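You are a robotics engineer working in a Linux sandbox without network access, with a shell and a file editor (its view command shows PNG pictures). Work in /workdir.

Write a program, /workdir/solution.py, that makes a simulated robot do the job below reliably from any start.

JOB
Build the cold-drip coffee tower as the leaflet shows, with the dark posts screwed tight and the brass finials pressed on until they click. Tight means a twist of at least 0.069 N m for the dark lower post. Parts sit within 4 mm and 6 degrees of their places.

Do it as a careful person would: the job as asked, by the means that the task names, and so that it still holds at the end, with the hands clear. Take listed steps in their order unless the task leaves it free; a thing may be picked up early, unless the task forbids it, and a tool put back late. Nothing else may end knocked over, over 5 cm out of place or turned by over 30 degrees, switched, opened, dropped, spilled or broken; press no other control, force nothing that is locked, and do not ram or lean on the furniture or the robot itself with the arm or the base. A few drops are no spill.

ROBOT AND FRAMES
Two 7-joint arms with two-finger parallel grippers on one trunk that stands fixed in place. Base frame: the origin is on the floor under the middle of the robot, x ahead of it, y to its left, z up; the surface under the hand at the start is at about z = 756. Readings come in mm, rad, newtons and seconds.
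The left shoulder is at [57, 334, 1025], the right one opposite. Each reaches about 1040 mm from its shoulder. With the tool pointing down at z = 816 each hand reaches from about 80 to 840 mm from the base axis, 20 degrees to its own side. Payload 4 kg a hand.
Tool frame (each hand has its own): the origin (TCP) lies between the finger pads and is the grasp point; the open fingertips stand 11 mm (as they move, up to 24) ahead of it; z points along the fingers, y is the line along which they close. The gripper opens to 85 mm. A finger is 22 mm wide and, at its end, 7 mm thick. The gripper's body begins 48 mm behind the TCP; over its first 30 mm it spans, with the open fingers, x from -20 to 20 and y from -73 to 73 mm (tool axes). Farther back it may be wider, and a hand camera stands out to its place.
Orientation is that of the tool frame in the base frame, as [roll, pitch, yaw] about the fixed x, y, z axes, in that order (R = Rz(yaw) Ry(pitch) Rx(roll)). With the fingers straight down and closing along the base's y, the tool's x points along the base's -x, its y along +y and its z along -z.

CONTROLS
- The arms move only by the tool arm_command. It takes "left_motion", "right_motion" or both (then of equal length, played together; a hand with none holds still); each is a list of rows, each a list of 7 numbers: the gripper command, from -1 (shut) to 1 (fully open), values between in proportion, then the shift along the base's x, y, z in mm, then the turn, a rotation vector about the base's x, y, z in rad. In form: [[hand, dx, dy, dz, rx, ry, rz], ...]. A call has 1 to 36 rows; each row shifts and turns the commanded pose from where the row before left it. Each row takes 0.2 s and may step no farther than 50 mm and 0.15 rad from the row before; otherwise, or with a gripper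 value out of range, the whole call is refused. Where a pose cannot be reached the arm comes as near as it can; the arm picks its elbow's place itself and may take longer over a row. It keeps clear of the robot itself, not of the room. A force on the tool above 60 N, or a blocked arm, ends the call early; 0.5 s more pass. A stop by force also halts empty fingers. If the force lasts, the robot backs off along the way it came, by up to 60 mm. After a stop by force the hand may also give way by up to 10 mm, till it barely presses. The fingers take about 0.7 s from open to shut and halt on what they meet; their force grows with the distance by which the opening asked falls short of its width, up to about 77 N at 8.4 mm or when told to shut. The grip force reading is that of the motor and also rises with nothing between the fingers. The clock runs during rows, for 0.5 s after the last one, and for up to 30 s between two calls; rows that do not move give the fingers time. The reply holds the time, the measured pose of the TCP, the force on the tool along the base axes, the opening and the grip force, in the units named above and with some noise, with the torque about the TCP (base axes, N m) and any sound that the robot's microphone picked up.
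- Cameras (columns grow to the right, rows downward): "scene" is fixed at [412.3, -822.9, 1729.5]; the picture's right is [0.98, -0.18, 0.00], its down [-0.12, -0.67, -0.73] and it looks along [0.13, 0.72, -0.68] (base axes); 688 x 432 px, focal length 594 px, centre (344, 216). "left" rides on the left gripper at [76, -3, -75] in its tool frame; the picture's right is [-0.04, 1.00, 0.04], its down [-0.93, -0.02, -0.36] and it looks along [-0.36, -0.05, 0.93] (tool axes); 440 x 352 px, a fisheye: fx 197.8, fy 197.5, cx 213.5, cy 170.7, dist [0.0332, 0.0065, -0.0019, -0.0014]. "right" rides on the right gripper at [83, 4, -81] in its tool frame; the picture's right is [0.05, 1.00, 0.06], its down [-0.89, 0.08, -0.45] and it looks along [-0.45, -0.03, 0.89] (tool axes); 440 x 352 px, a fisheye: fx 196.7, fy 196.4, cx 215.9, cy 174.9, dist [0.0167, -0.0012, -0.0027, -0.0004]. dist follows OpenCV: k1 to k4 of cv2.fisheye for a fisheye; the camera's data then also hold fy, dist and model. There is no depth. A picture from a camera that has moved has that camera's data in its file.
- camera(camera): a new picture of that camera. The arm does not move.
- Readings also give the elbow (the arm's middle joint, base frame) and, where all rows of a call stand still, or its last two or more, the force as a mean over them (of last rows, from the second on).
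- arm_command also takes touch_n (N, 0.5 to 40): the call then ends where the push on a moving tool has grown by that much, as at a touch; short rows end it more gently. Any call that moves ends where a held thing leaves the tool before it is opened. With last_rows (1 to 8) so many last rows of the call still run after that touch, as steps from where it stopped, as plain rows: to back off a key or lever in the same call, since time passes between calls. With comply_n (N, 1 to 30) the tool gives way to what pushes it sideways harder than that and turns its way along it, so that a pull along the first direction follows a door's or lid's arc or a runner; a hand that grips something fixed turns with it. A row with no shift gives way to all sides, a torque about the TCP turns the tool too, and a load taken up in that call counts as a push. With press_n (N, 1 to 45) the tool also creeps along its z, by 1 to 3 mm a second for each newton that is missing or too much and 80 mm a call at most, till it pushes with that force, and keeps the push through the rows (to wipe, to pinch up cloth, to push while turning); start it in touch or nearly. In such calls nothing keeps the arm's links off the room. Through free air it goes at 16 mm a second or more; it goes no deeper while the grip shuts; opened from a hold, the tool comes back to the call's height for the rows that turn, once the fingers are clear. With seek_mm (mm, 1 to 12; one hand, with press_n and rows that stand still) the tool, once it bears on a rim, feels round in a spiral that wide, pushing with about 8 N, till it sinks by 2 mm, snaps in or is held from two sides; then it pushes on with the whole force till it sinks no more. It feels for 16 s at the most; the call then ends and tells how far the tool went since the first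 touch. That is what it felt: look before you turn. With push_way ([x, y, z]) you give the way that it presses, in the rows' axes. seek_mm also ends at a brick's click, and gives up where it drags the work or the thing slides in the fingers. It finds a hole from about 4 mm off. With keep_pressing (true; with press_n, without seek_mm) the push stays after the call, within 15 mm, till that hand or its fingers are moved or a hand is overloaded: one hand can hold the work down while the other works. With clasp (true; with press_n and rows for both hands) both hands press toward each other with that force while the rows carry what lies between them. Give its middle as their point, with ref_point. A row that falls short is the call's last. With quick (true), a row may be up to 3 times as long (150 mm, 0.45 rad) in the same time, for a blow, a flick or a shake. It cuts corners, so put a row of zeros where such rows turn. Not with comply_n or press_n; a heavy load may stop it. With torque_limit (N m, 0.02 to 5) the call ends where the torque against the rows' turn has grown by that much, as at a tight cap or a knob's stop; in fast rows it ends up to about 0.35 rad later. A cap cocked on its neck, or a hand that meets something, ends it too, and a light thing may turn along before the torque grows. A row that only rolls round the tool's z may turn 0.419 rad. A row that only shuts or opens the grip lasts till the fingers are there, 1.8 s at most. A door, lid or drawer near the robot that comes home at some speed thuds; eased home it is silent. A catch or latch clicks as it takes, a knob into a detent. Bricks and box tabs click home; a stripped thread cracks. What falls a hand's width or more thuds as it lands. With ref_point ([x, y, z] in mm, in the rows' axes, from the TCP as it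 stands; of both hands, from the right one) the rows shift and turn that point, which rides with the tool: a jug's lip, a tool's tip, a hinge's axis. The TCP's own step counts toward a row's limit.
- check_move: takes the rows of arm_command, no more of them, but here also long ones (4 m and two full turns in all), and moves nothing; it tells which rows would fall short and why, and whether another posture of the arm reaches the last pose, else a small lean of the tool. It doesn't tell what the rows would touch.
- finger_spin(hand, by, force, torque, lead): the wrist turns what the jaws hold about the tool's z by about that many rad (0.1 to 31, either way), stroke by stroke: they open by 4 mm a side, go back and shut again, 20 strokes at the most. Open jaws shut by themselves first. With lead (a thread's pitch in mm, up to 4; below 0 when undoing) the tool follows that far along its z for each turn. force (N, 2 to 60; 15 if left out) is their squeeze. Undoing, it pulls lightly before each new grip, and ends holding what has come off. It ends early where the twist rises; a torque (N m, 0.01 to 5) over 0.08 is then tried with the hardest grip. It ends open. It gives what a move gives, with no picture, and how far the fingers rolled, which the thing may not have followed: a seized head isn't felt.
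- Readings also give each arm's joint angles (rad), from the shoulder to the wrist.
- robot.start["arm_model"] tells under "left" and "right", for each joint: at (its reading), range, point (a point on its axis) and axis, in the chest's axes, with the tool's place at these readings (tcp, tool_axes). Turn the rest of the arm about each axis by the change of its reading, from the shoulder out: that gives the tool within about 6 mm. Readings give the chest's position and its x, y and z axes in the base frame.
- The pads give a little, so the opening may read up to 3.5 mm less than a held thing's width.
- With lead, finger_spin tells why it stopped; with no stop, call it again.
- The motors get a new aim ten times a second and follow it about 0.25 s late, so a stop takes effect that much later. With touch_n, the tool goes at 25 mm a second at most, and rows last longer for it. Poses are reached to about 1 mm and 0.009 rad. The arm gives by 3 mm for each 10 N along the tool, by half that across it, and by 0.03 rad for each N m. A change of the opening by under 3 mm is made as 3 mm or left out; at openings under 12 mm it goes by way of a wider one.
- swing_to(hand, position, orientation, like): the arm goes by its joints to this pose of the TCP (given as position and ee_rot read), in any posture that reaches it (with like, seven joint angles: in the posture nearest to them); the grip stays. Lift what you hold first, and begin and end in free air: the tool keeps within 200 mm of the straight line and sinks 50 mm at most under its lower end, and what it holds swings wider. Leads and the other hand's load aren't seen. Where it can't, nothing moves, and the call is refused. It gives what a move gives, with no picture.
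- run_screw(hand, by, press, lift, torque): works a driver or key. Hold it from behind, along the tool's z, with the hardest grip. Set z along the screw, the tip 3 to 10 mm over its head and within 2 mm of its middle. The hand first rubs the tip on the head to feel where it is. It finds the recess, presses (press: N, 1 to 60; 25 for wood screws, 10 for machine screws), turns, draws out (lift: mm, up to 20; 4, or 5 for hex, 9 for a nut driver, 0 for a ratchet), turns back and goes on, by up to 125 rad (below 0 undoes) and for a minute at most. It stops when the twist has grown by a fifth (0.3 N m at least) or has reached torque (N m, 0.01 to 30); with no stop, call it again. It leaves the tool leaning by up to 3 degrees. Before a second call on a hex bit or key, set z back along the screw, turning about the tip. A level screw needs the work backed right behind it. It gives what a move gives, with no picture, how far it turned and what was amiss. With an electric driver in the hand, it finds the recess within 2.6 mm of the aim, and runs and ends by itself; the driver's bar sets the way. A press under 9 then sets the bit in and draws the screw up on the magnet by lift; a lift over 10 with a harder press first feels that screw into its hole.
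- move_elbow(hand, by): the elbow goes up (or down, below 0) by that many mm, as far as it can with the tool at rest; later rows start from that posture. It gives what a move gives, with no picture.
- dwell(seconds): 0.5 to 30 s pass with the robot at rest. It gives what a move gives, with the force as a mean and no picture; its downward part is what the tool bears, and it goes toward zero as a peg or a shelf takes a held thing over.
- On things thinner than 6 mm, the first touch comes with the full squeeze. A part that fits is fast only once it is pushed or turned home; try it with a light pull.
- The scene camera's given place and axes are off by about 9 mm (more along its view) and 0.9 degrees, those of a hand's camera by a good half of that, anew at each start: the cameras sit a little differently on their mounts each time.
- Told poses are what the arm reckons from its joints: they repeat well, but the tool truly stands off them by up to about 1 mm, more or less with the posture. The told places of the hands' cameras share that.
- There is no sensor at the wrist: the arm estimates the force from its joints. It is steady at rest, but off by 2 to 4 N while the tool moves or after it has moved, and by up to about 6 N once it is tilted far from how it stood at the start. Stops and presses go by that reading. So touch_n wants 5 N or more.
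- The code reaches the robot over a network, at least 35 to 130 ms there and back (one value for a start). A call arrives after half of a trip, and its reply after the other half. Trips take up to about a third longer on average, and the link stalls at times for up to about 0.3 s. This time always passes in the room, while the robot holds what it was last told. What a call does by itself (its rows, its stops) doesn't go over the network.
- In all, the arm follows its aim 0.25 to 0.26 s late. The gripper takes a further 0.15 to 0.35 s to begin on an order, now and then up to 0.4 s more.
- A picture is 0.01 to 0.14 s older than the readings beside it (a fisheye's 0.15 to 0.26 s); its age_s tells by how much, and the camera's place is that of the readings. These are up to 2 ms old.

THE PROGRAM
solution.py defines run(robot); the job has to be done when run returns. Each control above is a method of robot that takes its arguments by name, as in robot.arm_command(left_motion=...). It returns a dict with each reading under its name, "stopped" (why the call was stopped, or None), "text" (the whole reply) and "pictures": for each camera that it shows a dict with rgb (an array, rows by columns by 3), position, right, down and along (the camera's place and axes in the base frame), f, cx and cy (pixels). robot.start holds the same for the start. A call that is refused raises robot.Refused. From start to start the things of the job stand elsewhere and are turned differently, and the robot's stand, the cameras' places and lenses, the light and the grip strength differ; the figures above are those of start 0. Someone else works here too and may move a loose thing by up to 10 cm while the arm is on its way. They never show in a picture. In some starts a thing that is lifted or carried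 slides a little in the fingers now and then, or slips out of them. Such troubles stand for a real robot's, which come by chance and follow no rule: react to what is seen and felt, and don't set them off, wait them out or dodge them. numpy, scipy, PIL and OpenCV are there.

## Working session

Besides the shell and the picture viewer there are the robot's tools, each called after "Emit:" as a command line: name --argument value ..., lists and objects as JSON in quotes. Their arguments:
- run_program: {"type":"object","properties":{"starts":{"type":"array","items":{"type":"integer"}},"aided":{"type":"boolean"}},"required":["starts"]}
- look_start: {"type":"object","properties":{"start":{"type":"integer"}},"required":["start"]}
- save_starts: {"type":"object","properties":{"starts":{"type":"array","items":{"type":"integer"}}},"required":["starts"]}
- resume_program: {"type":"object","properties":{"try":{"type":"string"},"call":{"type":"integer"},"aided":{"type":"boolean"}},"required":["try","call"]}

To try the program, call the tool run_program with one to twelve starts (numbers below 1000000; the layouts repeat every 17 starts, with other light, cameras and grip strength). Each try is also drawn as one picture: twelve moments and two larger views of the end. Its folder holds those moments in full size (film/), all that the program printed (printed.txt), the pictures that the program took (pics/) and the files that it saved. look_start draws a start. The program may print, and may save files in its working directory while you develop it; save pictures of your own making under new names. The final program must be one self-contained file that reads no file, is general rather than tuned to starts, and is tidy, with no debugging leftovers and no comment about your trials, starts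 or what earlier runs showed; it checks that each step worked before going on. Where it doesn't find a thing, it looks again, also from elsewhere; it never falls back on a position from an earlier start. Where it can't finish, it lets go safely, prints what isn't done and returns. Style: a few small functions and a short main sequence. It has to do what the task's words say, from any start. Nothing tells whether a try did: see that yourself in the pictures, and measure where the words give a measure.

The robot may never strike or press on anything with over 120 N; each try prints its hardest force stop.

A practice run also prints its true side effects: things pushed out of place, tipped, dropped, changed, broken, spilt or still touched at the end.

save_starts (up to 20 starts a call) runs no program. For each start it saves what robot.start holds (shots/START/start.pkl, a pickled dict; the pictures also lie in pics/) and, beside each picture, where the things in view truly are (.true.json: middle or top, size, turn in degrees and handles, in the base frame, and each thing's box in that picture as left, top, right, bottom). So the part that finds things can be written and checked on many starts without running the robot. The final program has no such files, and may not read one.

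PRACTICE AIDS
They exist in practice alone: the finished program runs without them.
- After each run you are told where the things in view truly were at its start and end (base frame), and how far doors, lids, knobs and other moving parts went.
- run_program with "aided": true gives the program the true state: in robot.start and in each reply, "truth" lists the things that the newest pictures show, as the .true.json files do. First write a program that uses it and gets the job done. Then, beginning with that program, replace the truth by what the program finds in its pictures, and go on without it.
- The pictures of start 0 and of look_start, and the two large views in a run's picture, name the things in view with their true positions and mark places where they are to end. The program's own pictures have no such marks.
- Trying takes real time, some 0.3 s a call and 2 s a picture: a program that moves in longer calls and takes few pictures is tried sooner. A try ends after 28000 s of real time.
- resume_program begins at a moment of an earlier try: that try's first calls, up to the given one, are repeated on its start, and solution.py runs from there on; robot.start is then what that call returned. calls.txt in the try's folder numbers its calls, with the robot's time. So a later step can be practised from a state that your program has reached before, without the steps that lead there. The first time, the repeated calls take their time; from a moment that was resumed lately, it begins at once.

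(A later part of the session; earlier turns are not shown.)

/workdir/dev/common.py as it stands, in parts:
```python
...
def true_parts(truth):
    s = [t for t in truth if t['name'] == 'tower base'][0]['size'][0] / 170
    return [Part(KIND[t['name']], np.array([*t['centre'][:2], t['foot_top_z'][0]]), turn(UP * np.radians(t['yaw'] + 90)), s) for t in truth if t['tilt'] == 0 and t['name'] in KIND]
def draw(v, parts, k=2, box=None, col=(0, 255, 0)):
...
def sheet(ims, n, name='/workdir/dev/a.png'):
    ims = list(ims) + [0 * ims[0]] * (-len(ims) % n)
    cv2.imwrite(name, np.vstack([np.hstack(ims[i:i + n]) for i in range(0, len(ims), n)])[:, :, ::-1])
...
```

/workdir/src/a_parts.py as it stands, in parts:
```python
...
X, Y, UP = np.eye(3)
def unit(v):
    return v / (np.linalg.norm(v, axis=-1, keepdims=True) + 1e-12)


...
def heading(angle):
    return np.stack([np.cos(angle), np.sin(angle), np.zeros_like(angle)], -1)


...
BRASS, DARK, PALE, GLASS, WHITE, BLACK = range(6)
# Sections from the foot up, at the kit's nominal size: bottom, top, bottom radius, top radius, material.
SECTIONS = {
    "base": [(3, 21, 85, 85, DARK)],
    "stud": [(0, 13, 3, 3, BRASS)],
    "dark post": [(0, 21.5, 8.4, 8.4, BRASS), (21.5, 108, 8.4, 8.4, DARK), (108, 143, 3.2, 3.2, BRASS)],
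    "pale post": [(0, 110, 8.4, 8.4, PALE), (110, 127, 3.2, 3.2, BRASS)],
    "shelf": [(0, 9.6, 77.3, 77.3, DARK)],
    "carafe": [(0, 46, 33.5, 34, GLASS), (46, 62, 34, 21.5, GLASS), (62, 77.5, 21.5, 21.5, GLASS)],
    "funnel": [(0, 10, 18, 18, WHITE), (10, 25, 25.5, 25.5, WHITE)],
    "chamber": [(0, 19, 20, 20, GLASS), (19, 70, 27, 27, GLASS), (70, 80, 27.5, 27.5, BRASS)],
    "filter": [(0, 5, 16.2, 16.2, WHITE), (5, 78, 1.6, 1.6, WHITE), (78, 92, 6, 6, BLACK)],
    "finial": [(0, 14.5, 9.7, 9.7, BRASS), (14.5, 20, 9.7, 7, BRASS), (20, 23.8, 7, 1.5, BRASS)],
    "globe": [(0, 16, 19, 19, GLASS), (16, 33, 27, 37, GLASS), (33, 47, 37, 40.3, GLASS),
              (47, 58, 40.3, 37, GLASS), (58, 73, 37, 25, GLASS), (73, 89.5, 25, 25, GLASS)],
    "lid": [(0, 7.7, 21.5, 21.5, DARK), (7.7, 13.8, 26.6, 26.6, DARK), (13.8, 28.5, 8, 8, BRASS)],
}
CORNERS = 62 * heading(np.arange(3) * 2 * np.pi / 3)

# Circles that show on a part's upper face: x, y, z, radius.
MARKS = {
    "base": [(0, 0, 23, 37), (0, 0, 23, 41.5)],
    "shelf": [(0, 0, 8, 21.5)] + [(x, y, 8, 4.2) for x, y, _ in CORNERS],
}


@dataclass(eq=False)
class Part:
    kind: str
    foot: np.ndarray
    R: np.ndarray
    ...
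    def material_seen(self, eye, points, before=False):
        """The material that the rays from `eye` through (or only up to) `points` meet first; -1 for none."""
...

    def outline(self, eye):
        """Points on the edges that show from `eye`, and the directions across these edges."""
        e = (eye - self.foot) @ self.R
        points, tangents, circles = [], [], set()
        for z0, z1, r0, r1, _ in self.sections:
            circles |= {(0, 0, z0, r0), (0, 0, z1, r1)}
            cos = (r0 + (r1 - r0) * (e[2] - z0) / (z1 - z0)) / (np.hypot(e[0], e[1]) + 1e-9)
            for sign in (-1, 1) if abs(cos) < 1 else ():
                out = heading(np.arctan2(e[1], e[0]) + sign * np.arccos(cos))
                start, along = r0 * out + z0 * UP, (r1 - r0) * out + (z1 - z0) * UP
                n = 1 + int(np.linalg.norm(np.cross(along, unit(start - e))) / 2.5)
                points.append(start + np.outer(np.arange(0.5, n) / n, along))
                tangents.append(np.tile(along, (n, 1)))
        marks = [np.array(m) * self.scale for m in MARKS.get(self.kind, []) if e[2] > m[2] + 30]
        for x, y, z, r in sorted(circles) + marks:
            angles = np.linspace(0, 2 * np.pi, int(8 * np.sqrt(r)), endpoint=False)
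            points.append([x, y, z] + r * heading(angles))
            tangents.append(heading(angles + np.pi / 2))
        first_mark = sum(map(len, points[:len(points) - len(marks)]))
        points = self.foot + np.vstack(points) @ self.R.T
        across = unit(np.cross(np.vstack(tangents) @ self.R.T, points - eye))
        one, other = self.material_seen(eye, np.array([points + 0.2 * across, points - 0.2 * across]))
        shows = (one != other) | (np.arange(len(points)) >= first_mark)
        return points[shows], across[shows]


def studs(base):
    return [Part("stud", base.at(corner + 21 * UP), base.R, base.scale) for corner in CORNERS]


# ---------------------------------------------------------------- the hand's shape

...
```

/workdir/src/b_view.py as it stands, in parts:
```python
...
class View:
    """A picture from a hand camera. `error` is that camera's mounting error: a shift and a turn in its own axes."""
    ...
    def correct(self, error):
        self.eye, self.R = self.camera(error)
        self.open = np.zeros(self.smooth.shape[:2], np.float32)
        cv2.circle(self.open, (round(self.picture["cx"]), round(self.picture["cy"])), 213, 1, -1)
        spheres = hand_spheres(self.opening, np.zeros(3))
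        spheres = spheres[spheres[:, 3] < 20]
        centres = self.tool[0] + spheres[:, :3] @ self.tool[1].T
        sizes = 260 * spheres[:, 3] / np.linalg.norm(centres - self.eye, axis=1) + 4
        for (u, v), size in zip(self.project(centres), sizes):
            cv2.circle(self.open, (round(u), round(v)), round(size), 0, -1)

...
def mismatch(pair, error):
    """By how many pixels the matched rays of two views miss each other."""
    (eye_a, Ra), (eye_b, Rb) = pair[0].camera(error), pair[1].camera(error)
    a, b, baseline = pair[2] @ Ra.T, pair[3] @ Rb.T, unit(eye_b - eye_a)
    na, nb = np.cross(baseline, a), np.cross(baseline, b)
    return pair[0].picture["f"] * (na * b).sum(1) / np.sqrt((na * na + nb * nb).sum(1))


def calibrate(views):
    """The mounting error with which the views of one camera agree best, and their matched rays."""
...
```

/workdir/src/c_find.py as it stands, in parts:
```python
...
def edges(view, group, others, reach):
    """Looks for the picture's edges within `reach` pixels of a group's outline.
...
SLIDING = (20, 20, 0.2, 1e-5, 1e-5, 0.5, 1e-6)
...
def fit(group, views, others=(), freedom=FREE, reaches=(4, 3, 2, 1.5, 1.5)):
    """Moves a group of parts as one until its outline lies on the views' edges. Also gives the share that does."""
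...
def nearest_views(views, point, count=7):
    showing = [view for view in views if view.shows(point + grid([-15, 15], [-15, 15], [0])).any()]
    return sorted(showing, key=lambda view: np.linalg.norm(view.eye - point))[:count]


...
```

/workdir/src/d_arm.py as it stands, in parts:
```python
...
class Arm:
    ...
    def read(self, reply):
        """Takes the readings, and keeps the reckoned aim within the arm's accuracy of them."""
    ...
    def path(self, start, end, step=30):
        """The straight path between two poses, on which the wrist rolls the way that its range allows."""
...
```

```bash
cd /workdir; cat >> src/b_view.py <<'EOF'


def triangulate(pairs):
    """The points in which matched rays meet."""
    points = []
    for pair in pairs:
        one, other = pair[:2]
        a, b = pair[2] @ one.R.T, pair[3] @ other.R.T
        normal = np.cross(a, b)
        parallax = np.linalg.norm(normal, axis=1) + 1e-9
        depth = (np.cross(other.eye - one.eye, b) * normal).sum(1) / parallax ** 2
        good = (abs(mismatch(pair, one.error)) < 0.7) & (parallax > 0.15) & (depth > 100)
        points.append(one.eye + depth[good, None] * a[good])
    return np.vstack(points)
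EOF
sed -i 's/        self.eye, self.R = self.camera(error)/        self.error, (self.eye, self.R) = error, self.camera(error)/' src/b_view.py
cat >> dev/common.py <<'EOF'
S10 = [5, 8, 9, 10, 11, 12, 13, 14, 15, 16]
def load10(s):
    import os
    D = pickle.load(open(f'/workdir/runs/010_start{s}/pics.pkl', 'rb')); V = []
    for p in D['pics']:
        v = View(p['picture'], p['tool'], p['opening'], np.zeros(6)); v.side = p['side']; V.append(v)
    f = f'/workdir/runs/010_start{s}/cal.pkl'
    if not os.path.exists(f):
        E = {}; P = {}
        for side in ('left', 'right'):
            E[side], pairs = calibrate([v for v in V if v.side == side]); P[side] = triangulate(pairs)
        pickle.dump((E, P), open(f, 'wb'))
    E, P = pickle.load(open(f, 'rb'))
    for v in V: v.correct(E[v.side])
    return V, true_parts(D['truth']), D['truth'], P
EOF
cd dev; python - <<'EOF'
from common import *
for s in S10:
    V,T,tr,P=load10(s); b=T[0]; out=[]
    for side in P:
        q=(P[side]-b.foot)@b.R
        m=(abs(q[:,2])<5)&(abs(q[:,0]-35)<150)&(abs(q[:,1])<350); t=(abs(q[:,2]+11.5)<5)&~m&(np.linalg.norm(q,axis=1)<500)
        out+= [side,[v for v in V if v.side==side][0].error[:3].round(1),len(q),m.sum(),np.median(q[m,2]).round(1),t.sum(),np.median(q[t,2]).round(1)]
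    print(s,round(b.scale,3),tr[0]['foot_top_z'],*out)
for t in tr: print(t['name'],t['size'],t['foot_top_z'],t['tilt'])
EOF
```

```text
5 1.047 [761.0, 796.0] left [-4.8 -3.3 -5. ] 2420 54 0.6 200 -11.5 right [ 3.5 -0.6 10.3] 2135 129 0.1 238 -11.1
8 0.988 [773.0, 806.0] left [-2.1  1.   3.5] 1497 63 0.9 156 -11.1 right [ -2.9   6.8 -14.1] 1491 50 0.6 121 -12.7
9 1.012 [769.0, 803.0] left [-0.1 -3.   1.7] 1748 52 1.1 174 -12.0 right [ 0.3 -2.1 -6.1] 1456 116 0.0 185 -11.2
10 1.006 [775.0, 809.0] left [8.6 0.3 5.5] 1783 68 0.3 123 -10.0 right [-1.2  8.2 17.9] 1382 66 -0.2 122 -12.0
11 1.006 [771.0, 805.0] left [ 0.1 -0.4 -3. ] 1641 47 0.9 232 -11.3 right [5.9 0.5 4.4] 1289 54 -0.4 152 -11.3
12 1.059 [775.0, 811.0] left [3.6 5.4 4. ] 1316 42 1.9 54 -11.1 right [-2.9  2.8  4.2] 962 77 0.1 203 -12.4
13 1.018 [774.0, 808.0] left [ 2.6 -3.1 13.2] 1648 40 0.0 179 -11.5 right [-4.4  3.6  1.5] 1399 87 -1.0 238 -11.5
14 1.059 [760.0, 796.0] left [ 2.3 -0.5  0.5] 2175 58 1.2 89 -11.8 right [-3.  -1.1  1.3] 1548 97 0.5 140 -11.8
15 1.006 [771.0, 805.0] left [ 1.2  1.3 14.3] 1383 28 -0.3 123 -11.3 right [-0.6 -0.6  6.6] 1411 66 -0.2 622 -12.5
16 1.006 [767.0, 801.0] left [-3.7 -1.   4.3] 2076 45 -0.6 285 -11.7 right [ 6.9 -0.6 -3.4] 1995 46 2.1 148 -11.2
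tower base [171.0, 171.0, 34.0] [767.0, 801.0] 0
pale upper post [17.0, 17.0, 128.0] [767.0, 895.0] 0
pale upper post [17.0, 17.0, 128.0] [767.0, 895.0] 0
pale upper post [17.0, 17.0, 128.0] [767.0, 895.0] 0
round shelf [156.0, 156.0, 9.0] [778.0, 788.0] 0
round shelf [156.0, 156.0, 9.0] [778.0, 788.0] 0
small glass carafe [68.0, 68.0, 78.0] [767.0, 845.0] 0
china funnel [51.0, 51.0, 25.0] [767.0, 791.0] 0
glass brew chamber [55.0, 55.0, 81.0] [767.0, 847.0] 0
lift-out filter [33.0, 33.0, 93.0] [767.0, 860.0] 0
glass water globe [82.0, 82.0, 90.0] [767.0, 857.0] 0
globe lid [53.0, 53.0, 28.0] [767.0, 795.0] 0
dark lower post [17.0, 17.0, 144.0] [767.0, 911.0] 0
brass finial [20.0, 20.0, 24.0] [767.0, 790.0] 0
dark lower post [17.0, 17.0, 144.0] [767.0, 911.0] 0
brass finial [20.0, 20.0, 24.0] [750.0, 780.0] 94
```

```bash
cd /workdir/dev; python - <<'EOF'
from common import *
ims=[]
for s in (10,):
    V,T,tr,P=load10(s); b=T[0]
    for v in nearest_views(V,b.middle,6):
        ims.append(draw(v,[b]+studs(b),4,(b.middle,260)))
sheet(ims,3)
EOF
```

```text
(no output)
```

View /workdir/dev/a.png

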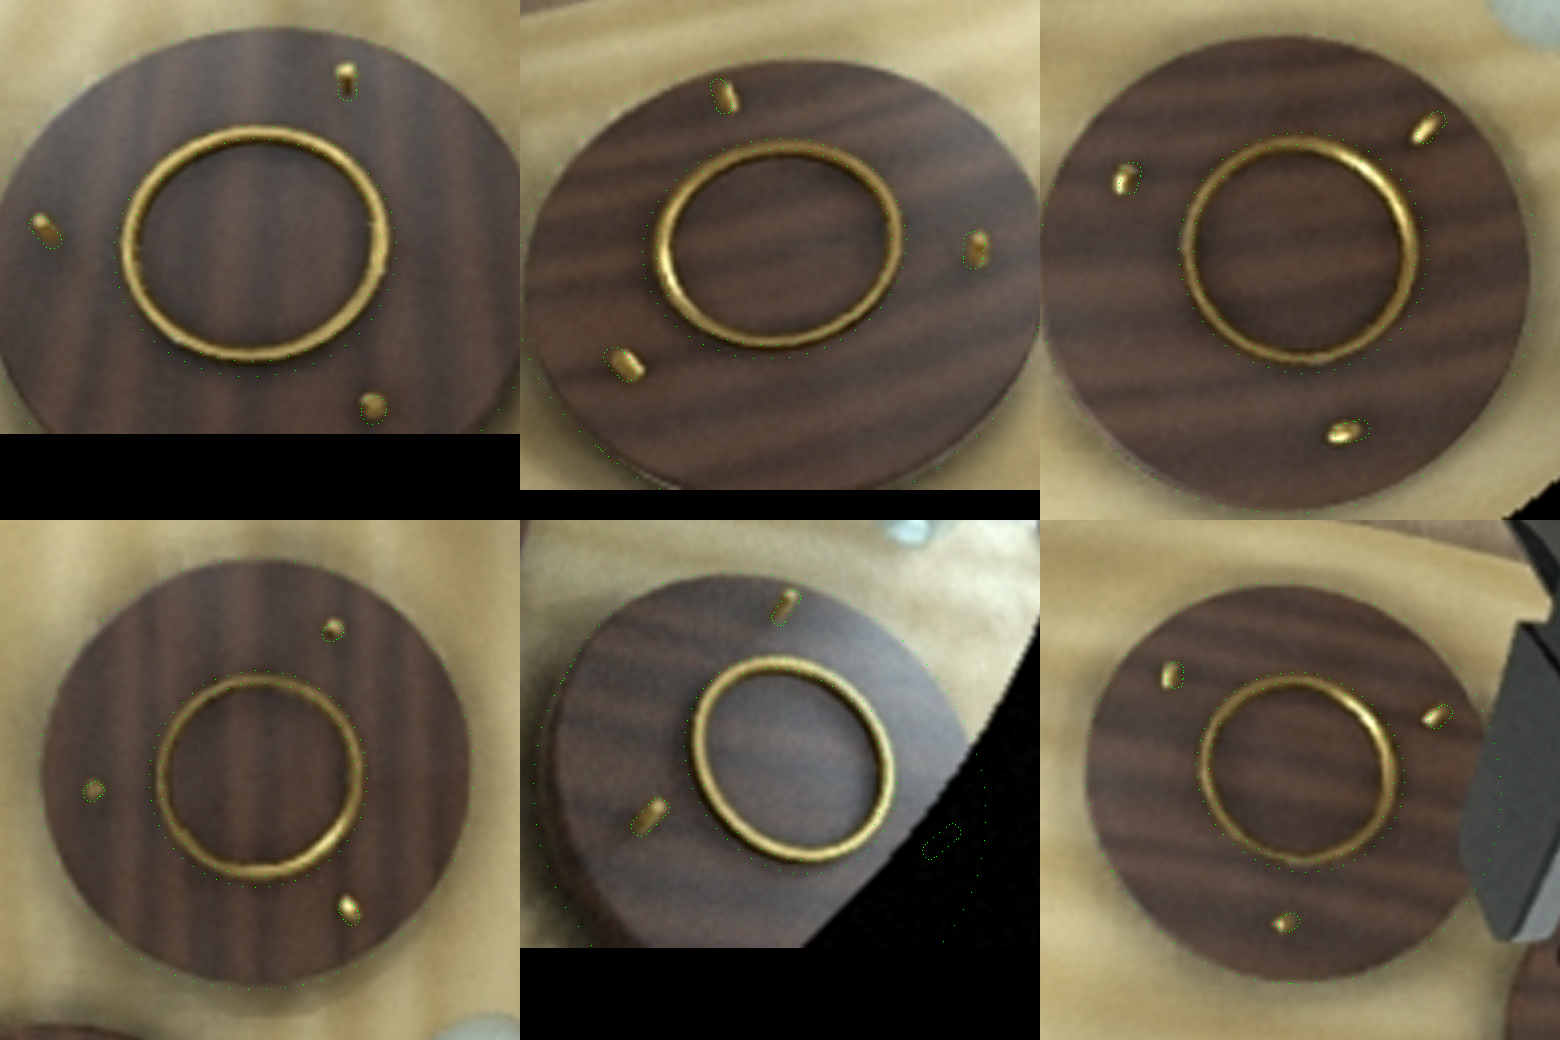

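```bash
cd /workdir/dev; cat > prof.py <<'EOF'
from common import *
import collections
acc=collections.defaultdict(list)
for s in S10:
    V,T,tr,P=load10(s)
    for p in T:
        if len(sys.argv)>1 and p.kind not in sys.argv[1:]: continue
        others=[o for o in T if o is not p]; vs=nearest_views(V,p.middle,8)
        g=[p]+(studs(p) if p.kind=='base' else [])
        for side in ('left','right'):
            vv=[v for v in vs if v.side==side]
            if len(vv)<3: continue
            g,sup=fit(g,vv,others,SLIDING,(2,2,1.5,1.5))
            for q in g:
                for v in vv:
                    pts,sl,off,sure=edges(v,[q],others,1.5 if q.radius<15 else 2)
                    l=(pts-q.foot)@q.R/q.scale; sl=sl@q.R*q.scale; rad=unit(l*[1,1,0])
                    if q.kind=='stud':
                        acc['studcircle'].append(np.c_[sl@(q.R.T@unit((q.foot-g[0].foot)*[1,1,0])),off,sure])
                    if q.kind=='shelf':
                        d=np.linalg.norm(l[:,None,:2]-CORNERS[:,:2],axis=-1); m=d.min(1)<7; c=CORNERS[d.argmin(1)]
                        acc['hole'].append(np.c_[(sl*unit(c)).sum(1),(sl*unit((l-c)*[1,1,0])).sum(1),sl[:,2],off,sure][m]); sure=sure*~m
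                    acc[q.kind].append(np.c_[np.hypot(l[:,0],l[:,1]),l[:,2],(sl*rad).sum(1),sl[:,2],off,sure])
for kind,a in acc.items():
    a=np.vstack(a)
    if kind not in SECTIONS:
        w=a[:,-1:]; print(kind,np.linalg.lstsq(a[:,:-2]*w,a[:,-2]*w[:,0],rcond=None)[0],w.mean().round(2)); continue
    vert=sorted({(z,r) for z0,z1,r0,r1,_ in SECTIONS[kind] for z,r in ((z0,r0),(z1,r1))}|{(m[2],m[3]) for m in MARKS.get(kind,[]) if m[0]==m[1]==0})
    W=np.zeros((len(a),len(vert))); on=np.full(len(a),-1)
    for z0,z1,r0,r1,_ in SECTIONS[kind]:
        t=(a[:,1]-z0)/(z1-z0); m=(t>0.001)&(t<.999)&(abs(a[:,0]-r0-t*(r1-r0))<.01)
        W[m,vert.index((z0,r0))]=1-t[m]; W[m,vert.index((z1,r1))]=t[m]
    for i,(z,r) in enumerate(vert):
        m=(abs(a[:,0]-r)<.01)&(abs(a[:,1]-z)<.01); W[m]=0; W[m,i]=1; on[m]=i
    J=np.c_[W*a[:,3:4],W*a[:,2:3]]; x=np.zeros(J.shape[1])
    for it in range(8):
        w=a[:,5]/(1+((a[:,4]-J@x)/.6)**2)**2; H=J.T*w@J+np.eye(len(x))*.5; x=np.linalg.solve(H,J.T*w@a[:,4])
    n=len(vert); print(kind,'support',(a[:,5]/(1+(a[:,4]/1.1)**4)).mean().round(2))
    print('  ',' '.join(f'({z},{r})->({z+x[i]:.1f},{r+x[n+i]:.1f})'+(f's{a[on==i,5].mean():.1f}n{(on==i).sum()}' if (on==i).sum()>5 else '') for i,(z,r) in enumerate(vert)))
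EOF
python prof.py; python - <<'EOF'
from common import *
ims=[]
for s in (10,):
    V,T,tr,P=load10(s)
    for kind in ('carafe','globe','chamber','lid','funnel'):
        b=[t for t in T if t.kind==kind][0]
        vs=nearest_views(V,b.middle,10)
        for v in [vs[0],vs[2],vs[4],vs[6],vs[9]]:
            ims.append(draw(v,[b],4,(b.middle,130),(255,0,0)))
sheet(ims,5)
EOF
```

```text
base support 0.56
   (3,85)->(4.1,84.5)s0.7n1095 (21,85)->(18.7,84.9)s0.9n3422 (23,37)->(21.5,36.8)s0.9n3099 (23,41.5)->(24.7,39.7)s0.8n3268
studcircle [0.18] 0.53
stud support 0.42
   (0,3)->(1.4,2.9)s0.5n1460 (13,3)->(12.4,2.8)s0.5n1518
pale post support 0.61
   (0,8.4)->(0.8,8.3)s0.6n2566 (110,3.2)->(109.2,3.3)s0.6n1853 (110,8.4)->(108.0,8.4)s0.5n2384 (127,3.2)->(126.0,3.6)s0.6n1877
hole [0.34 0.3  0.65] 0.76
shelf support 0.53
   (0,77.3)->(0.0,77.0)s0.8n2985 (8,21.5)->(7.5,21.4)s0.8n5452 (9.6,77.3)->(9.1,77.4)s0.8n7160
carafe support 0.64
   (0,33.5)->(2.2,33.4)s0.6n1358 (46,34)->(45.5,33.5)s0.8n1203 (62,21.5)->(61.7,21.7) (77.5,21.5)->(77.2,22.3)s0.8n1081
chamber support 0.64
   (0,20)->(2.2,20.2)s0.6n463 (19,20)->(18.7,20.1)s0.6n7 (19,27)->(18.0,27.1)s0.7n784 (70,27)->(70.0,26.9) (70,27.5)->(70.1,27.6)s0.9n1064 (80,27.5)->(80.0,27.6)s0.8n1459
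filter support 0.68
   (0,16.2)->(1.5,15.7)s0.8n1153 (5,1.6)->(5.0,2.2) (5,16.2)->(5.4,16.1)s0.8n1219 (78,1.6)->(78.0,1.9) (78,6)->(78.2,6.0)s0.8n705 (92,6)->(91.0,6.1)s0.8n723
globe support 0.55
   (0,19)->(2.6,19.5)s0.7n663 (16,19)->(16.0,19.2) (16,27)->(16.0,28.0)s0.8n191 (33,37)->(34.1,39.7)s0.8n546 (47,40.3)->(49.5,40.9)s0.8n1284 (58,37)->(55.6,39.4)s0.7n647 (73,25)->(72.8,24.9) (89.5,25)->(89.1,25.6)s0.7n1270
lid support 0.69
   (0,21.5)->(1.7,22.0)s0.8n332 (7.7,21.5)->(7.6,21.4)s0.4n7 (7.7,26.6)->(7.0,26.3)s0.8n1199 (13.8,8)->(13.9,7.8)s0.7n920 (13.8,26.6)->(11.9,26.1)s0.9n1805 (28.5,8)->(27.4,7.7)s0.8n970
dark post support 0.66
   (0,8.4)->(0.0,8.0)s0.7n1716 (21.5,8.4)->(20.6,7.9)s0.7n1747 (108,3.2)->(107.5,3.6)s0.5n1051 (108,8.4)->(105.6,8.1)s0.5n1362 (143,3.2)->(142.4,3.4)s0.6n997
finial support 0.68
   (0,9.7)->(-0.3,9.4)s0.8n1659 (14.5,9.7)->(14.3,9.5)s0.7n1319 (20,7)->(18.8,7.5)s0.6n719 (23.8,1.5)->(22.5,0.6)s0.5n32
funnel support 0.64
   (0,18)->(-0.2,17.4)s0.6n279 (10,18)->(10.0,18.0) (10,25.5)->(10.5,25.1)s0.6n1040 (25,25.5)->(24.8,25.6)s0.9n1501
```

View /workdir/dev/a.png

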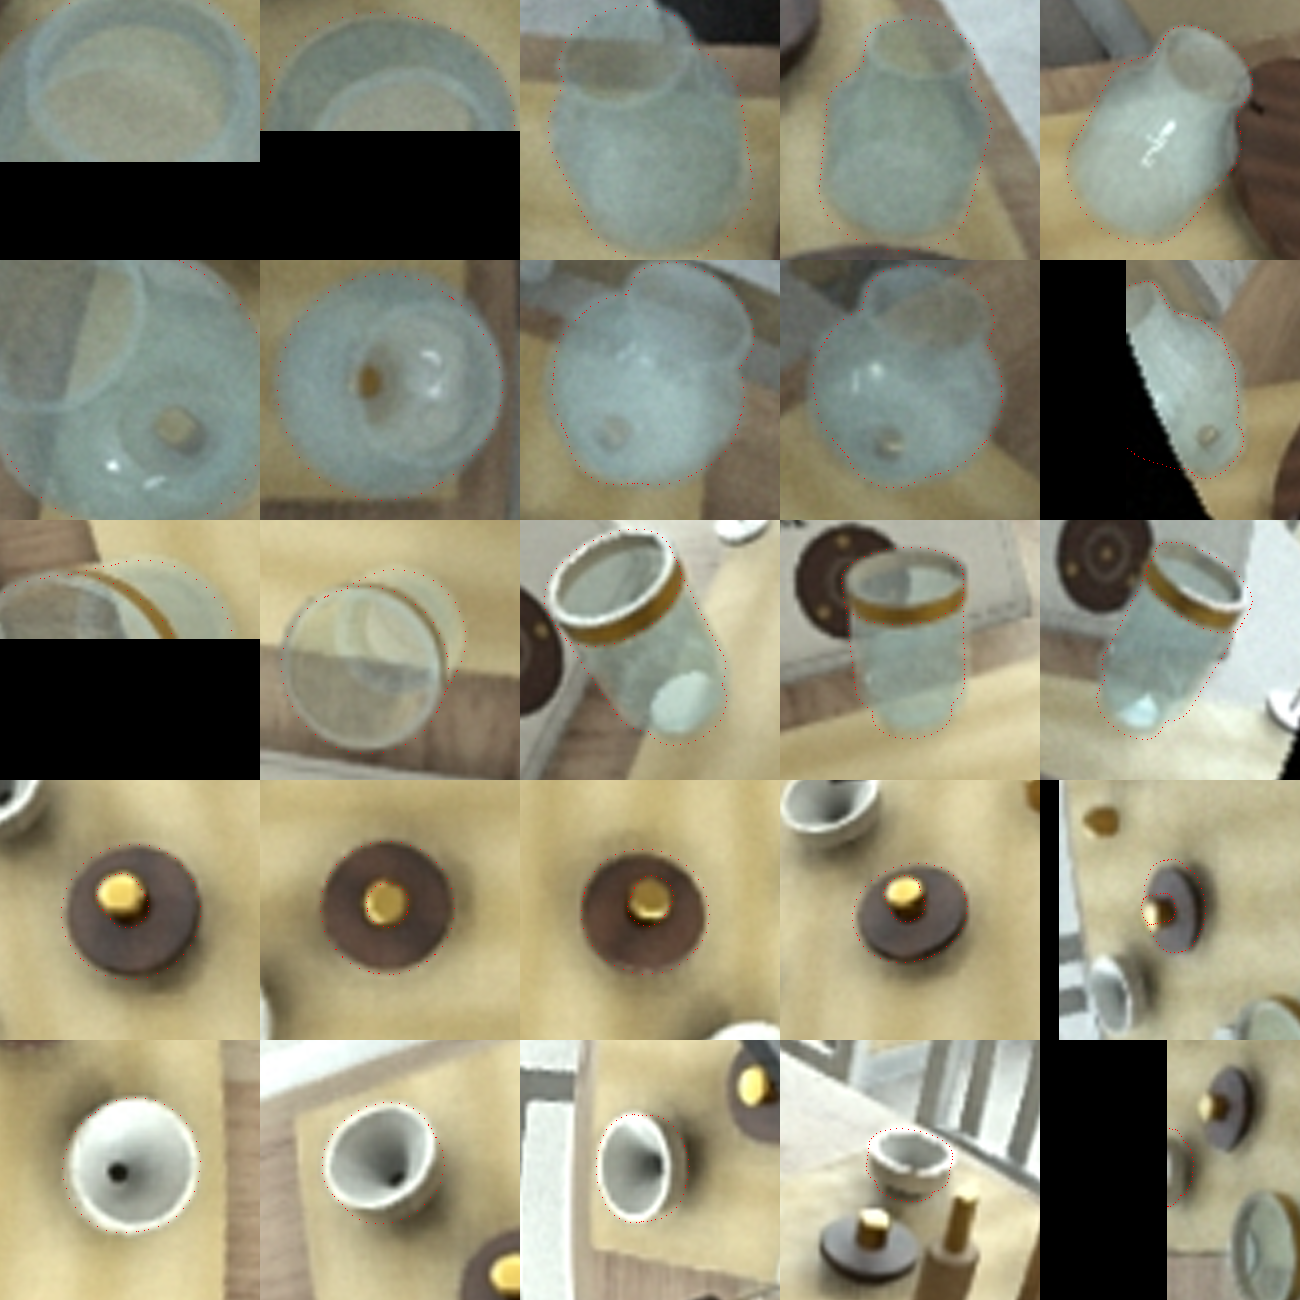

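```bash
cd /workdir; python - <<'EOF'
import re
s=open('src/a_parts.py').read()
a=s.index('SECTIONS = {'); b=s.index('@dataclass')
s=s[:a]+'''SECTIONS = {
    "base": [(4.5, 18, 84.7, 85, DARK), (18, 20.5, 85, 82.5, DARK)],
    "stud": [(0, 12.5, 2.9, 2.9, BRASS)],
    "dark post": [(0, 20.6, 8.1, 8.1, BRASS), (20.6, 106, 8.1, 8.1, DARK), (106, 142.5, 3.4, 3.4, BRASS)],
    "pale post": [(0, 108, 8.3, 8.3, PALE), (108, 126.3, 3.4, 3.4, BRASS)],
    "shelf": [(0, 9.2, 77.1, 77.4, DARK)],
    "carafe": [(0, 3.5, 30.5, 33.5, GLASS), (3.5, 45.5, 33.5, 33.6, GLASS), (45.5, 61.5, 33.6, 22, GLASS),
               (61.5, 77.2, 22, 22.2, GLASS)],
    "funnel": [(0, 10.4, 17.5, 18, WHITE), (10.4, 24.8, 25.2, 25.6, WHITE)],
    "chamber": [(0, 3, 17.5, 20.2, GLASS), (3, 18, 20.2, 20.2, GLASS), (18, 70, 27, 27, GLASS),
                (70, 80, 27.6, 27.6, BRASS)],
    "filter": [(0, 5.3, 15, 16.2, WHITE), (5.3, 78, 1.9, 1.9, WHITE), (78, 91.3, 6, 6, BLACK)],
    "finial": [(0, 14.3, 9.5, 9.5, BRASS), (14.3, 19.5, 9.5, 7, BRASS), (19.5, 23.2, 7, 1, BRASS)],
    "globe": [(0, 3.5, 16.5, 19.5, GLASS), (3.5, 15, 19.5, 19.5, GLASS), (15, 24, 27, 34.8, GLASS),
              (24, 35, 34.8, 39.8, GLASS), (35, 48, 39.8, 40.8, GLASS), (48, 60, 40.8, 37, GLASS),
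              (60, 73, 37, 25.2, GLASS), (73, 89.2, 25.2, 25.5, GLASS)],
    "lid": [(0, 7, 21, 21.5, DARK), (7, 12.3, 26.3, 26.2, DARK), (12.3, 27.5, 7.8, 7.8, BRASS)],
}
CORNERS = 62.2 * heading(np.arange(3) * 2 * np.pi / 3)

# Rings and holes that show on a part's upper face: x, y, z, radius, half the ring's thickness.
MARKS = {
    "base": [(0, 0, 23, 38.3, -2.1), (0, 0, 23, 38.3, 2.1)],
    "shelf": [(0, 0, 7.4, 21.4, 0)] + [(x, y, 8.5, 4.5, 0) for x, y, _ in CORNERS],
}


'''+s[b:]
a=s.index('    def outline(self, eye):'); b=s.index('def studs')
s=s[:a]+'''    def outline(self, eye):
        """Points on the edges that show from `eye`, and the directions across these edges."""
        e = (eye - self.foot) @ self.R
        sections = self.sections
        curves = [circle(e, 0, 0, z, r) for z, r in np.unique(sections[:, [0, 2, 1, 3]].reshape(-1, 2), axis=0)]
        for z0, z1, r0, r1, _ in sections:
            cos = (r0 + (r1 - r0) * (e[2] - z0) / (z1 - z0)) / (np.hypot(e[0], e[1]) + 1e-9)
            for sign in (-1, 1) if abs(cos) < 1 else ():
                out = heading(np.arctan2(e[1], e[0]) + sign * np.arccos(cos))
                start, along = r0 * out + z0 * UP, (r1 - r0) * out + (z1 - z0) * UP
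                across = np.cross(along, unit(start - e))
                n = 1 + int(np.linalg.norm(across) / 2.5)
                curves.append((start + np.outer(np.arange(0.5, n) / n, along), np.tile(unit(across), (n, 1))))
        count = sum(len(points) for points, _ in curves)
        curves += [circle(e, *np.multiply(mark, self.scale)) for mark in MARKS.get(self.kind, []) if e[2] > mark[2] + 30]
        points, across = (np.vstack(rows) @ self.R.T for rows in zip(*curves))
        points += self.foot
        one, other = self.material_seen(eye, np.array([points + 0.2 * across, points - 0.2 * across]))
        shows = (one != other) | (np.arange(len(points)) >= count)
        return points[shows], across[shows]


def circle(eye, x, y, z, radius, thickness=0):
    """Points on the edge of a level ring as seen from `eye`, and the directions across that edge."""
    angles = np.linspace(0, 2 * np.pi, int(8 * np.sqrt(radius)), endpoint=False)
    points = [x, y, z] + radius * heading(angles)
    across = unit(np.cross(heading(angles + np.pi / 2), points - eye))
    return points + thickness * across, across


'''+s[b:]
open('src/a_parts.py','w').write(s)
EOF
cd dev; sed -i 's/m=(abs(a\[:,0\]-r)<.01)&(abs(a\[:,1\]-z)<.01);/e=2.3 if (z,r)==MARKS["base"][0][2:4] else .01; m=(abs(a[:,0]-r)<e)\&(abs(a[:,1]-z)<e);/' prof.py; python prof.py base globe carafe shelf 'dark post' 'pale post'
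```

```text
base support 0.72
   (4.5,84.7)->(3.9,84.1)s0.8n1039 (18,85)->(18.5,84.8)s0.9n3308 (20.5,82.5)->(20.5,82.9)s0.9n531 (23,38.3)->(24.2,37.1)s0.9n6279
studcircle [0.08] 0.6
stud support 0.5
   (0,2.9)->(1.1,2.9)s0.6n1453 (12.5,2.9)->(11.2,2.7)s0.6n1511
pale post support 0.64
   (0,8.3)->(0.6,8.3)s0.6n2565 (108,3.4)->(108.6,3.3)s0.6n1883 (108,8.3)->(107.6,8.3)s0.6n2315 (126.3,3.4)->(125.7,3.7)s0.6n1922
hole [0.17 0.06 0.14] 0.77
shelf support 0.52
   (0,77.1)->(-0.2,76.9)s0.8n2688 (7.4,21.4)->(7.4,21.4)s0.8n5456 (9.2,77.4)->(9.1,77.4)s0.8n7413
carafe support 0.7
   (0,30.5)->(1.1,29.2)s0.8n59 (3.5,33.5)->(3.3,33.4)s0.7n1369 (45.5,33.6)->(45.6,33.4)s0.8n1125 (61.5,22)->(61.3,21.8) (77.2,22.2)->(77.3,22.3)s0.8n1138
globe support 0.68
   (0,16.5)->(0.4,16.3)s0.9n230 (3.5,19.5)->(3.7,19.7)s0.8n275 (15,19.5)->(15.0,19.5) (15,27)->(15.2,26.6)s0.7n75 (24,34.8)->(24.4,34.3)s0.8n513 (35,39.8)->(34.0,39.9)s0.8n825 (48,40.8)->(52.2,40.5)s0.8n988 (60,37)->(56.7,38.9)s0.7n647 (73,25.2)->(72.7,24.7) (89.2,25.5)->(89.1,25.6)s0.7n1265
dark post support 0.71
   (0,8.1)->(0.0,7.9)s0.7n1664 (20.6,8.1)->(20.5,7.9)s0.7n1693 (106,3.4)->(106.6,3.5)s0.6n1066 (106,8.1)->(105.2,8.1)s0.7n1292 (142.5,3.4)->(142.2,3.5)s0.7n1016
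```

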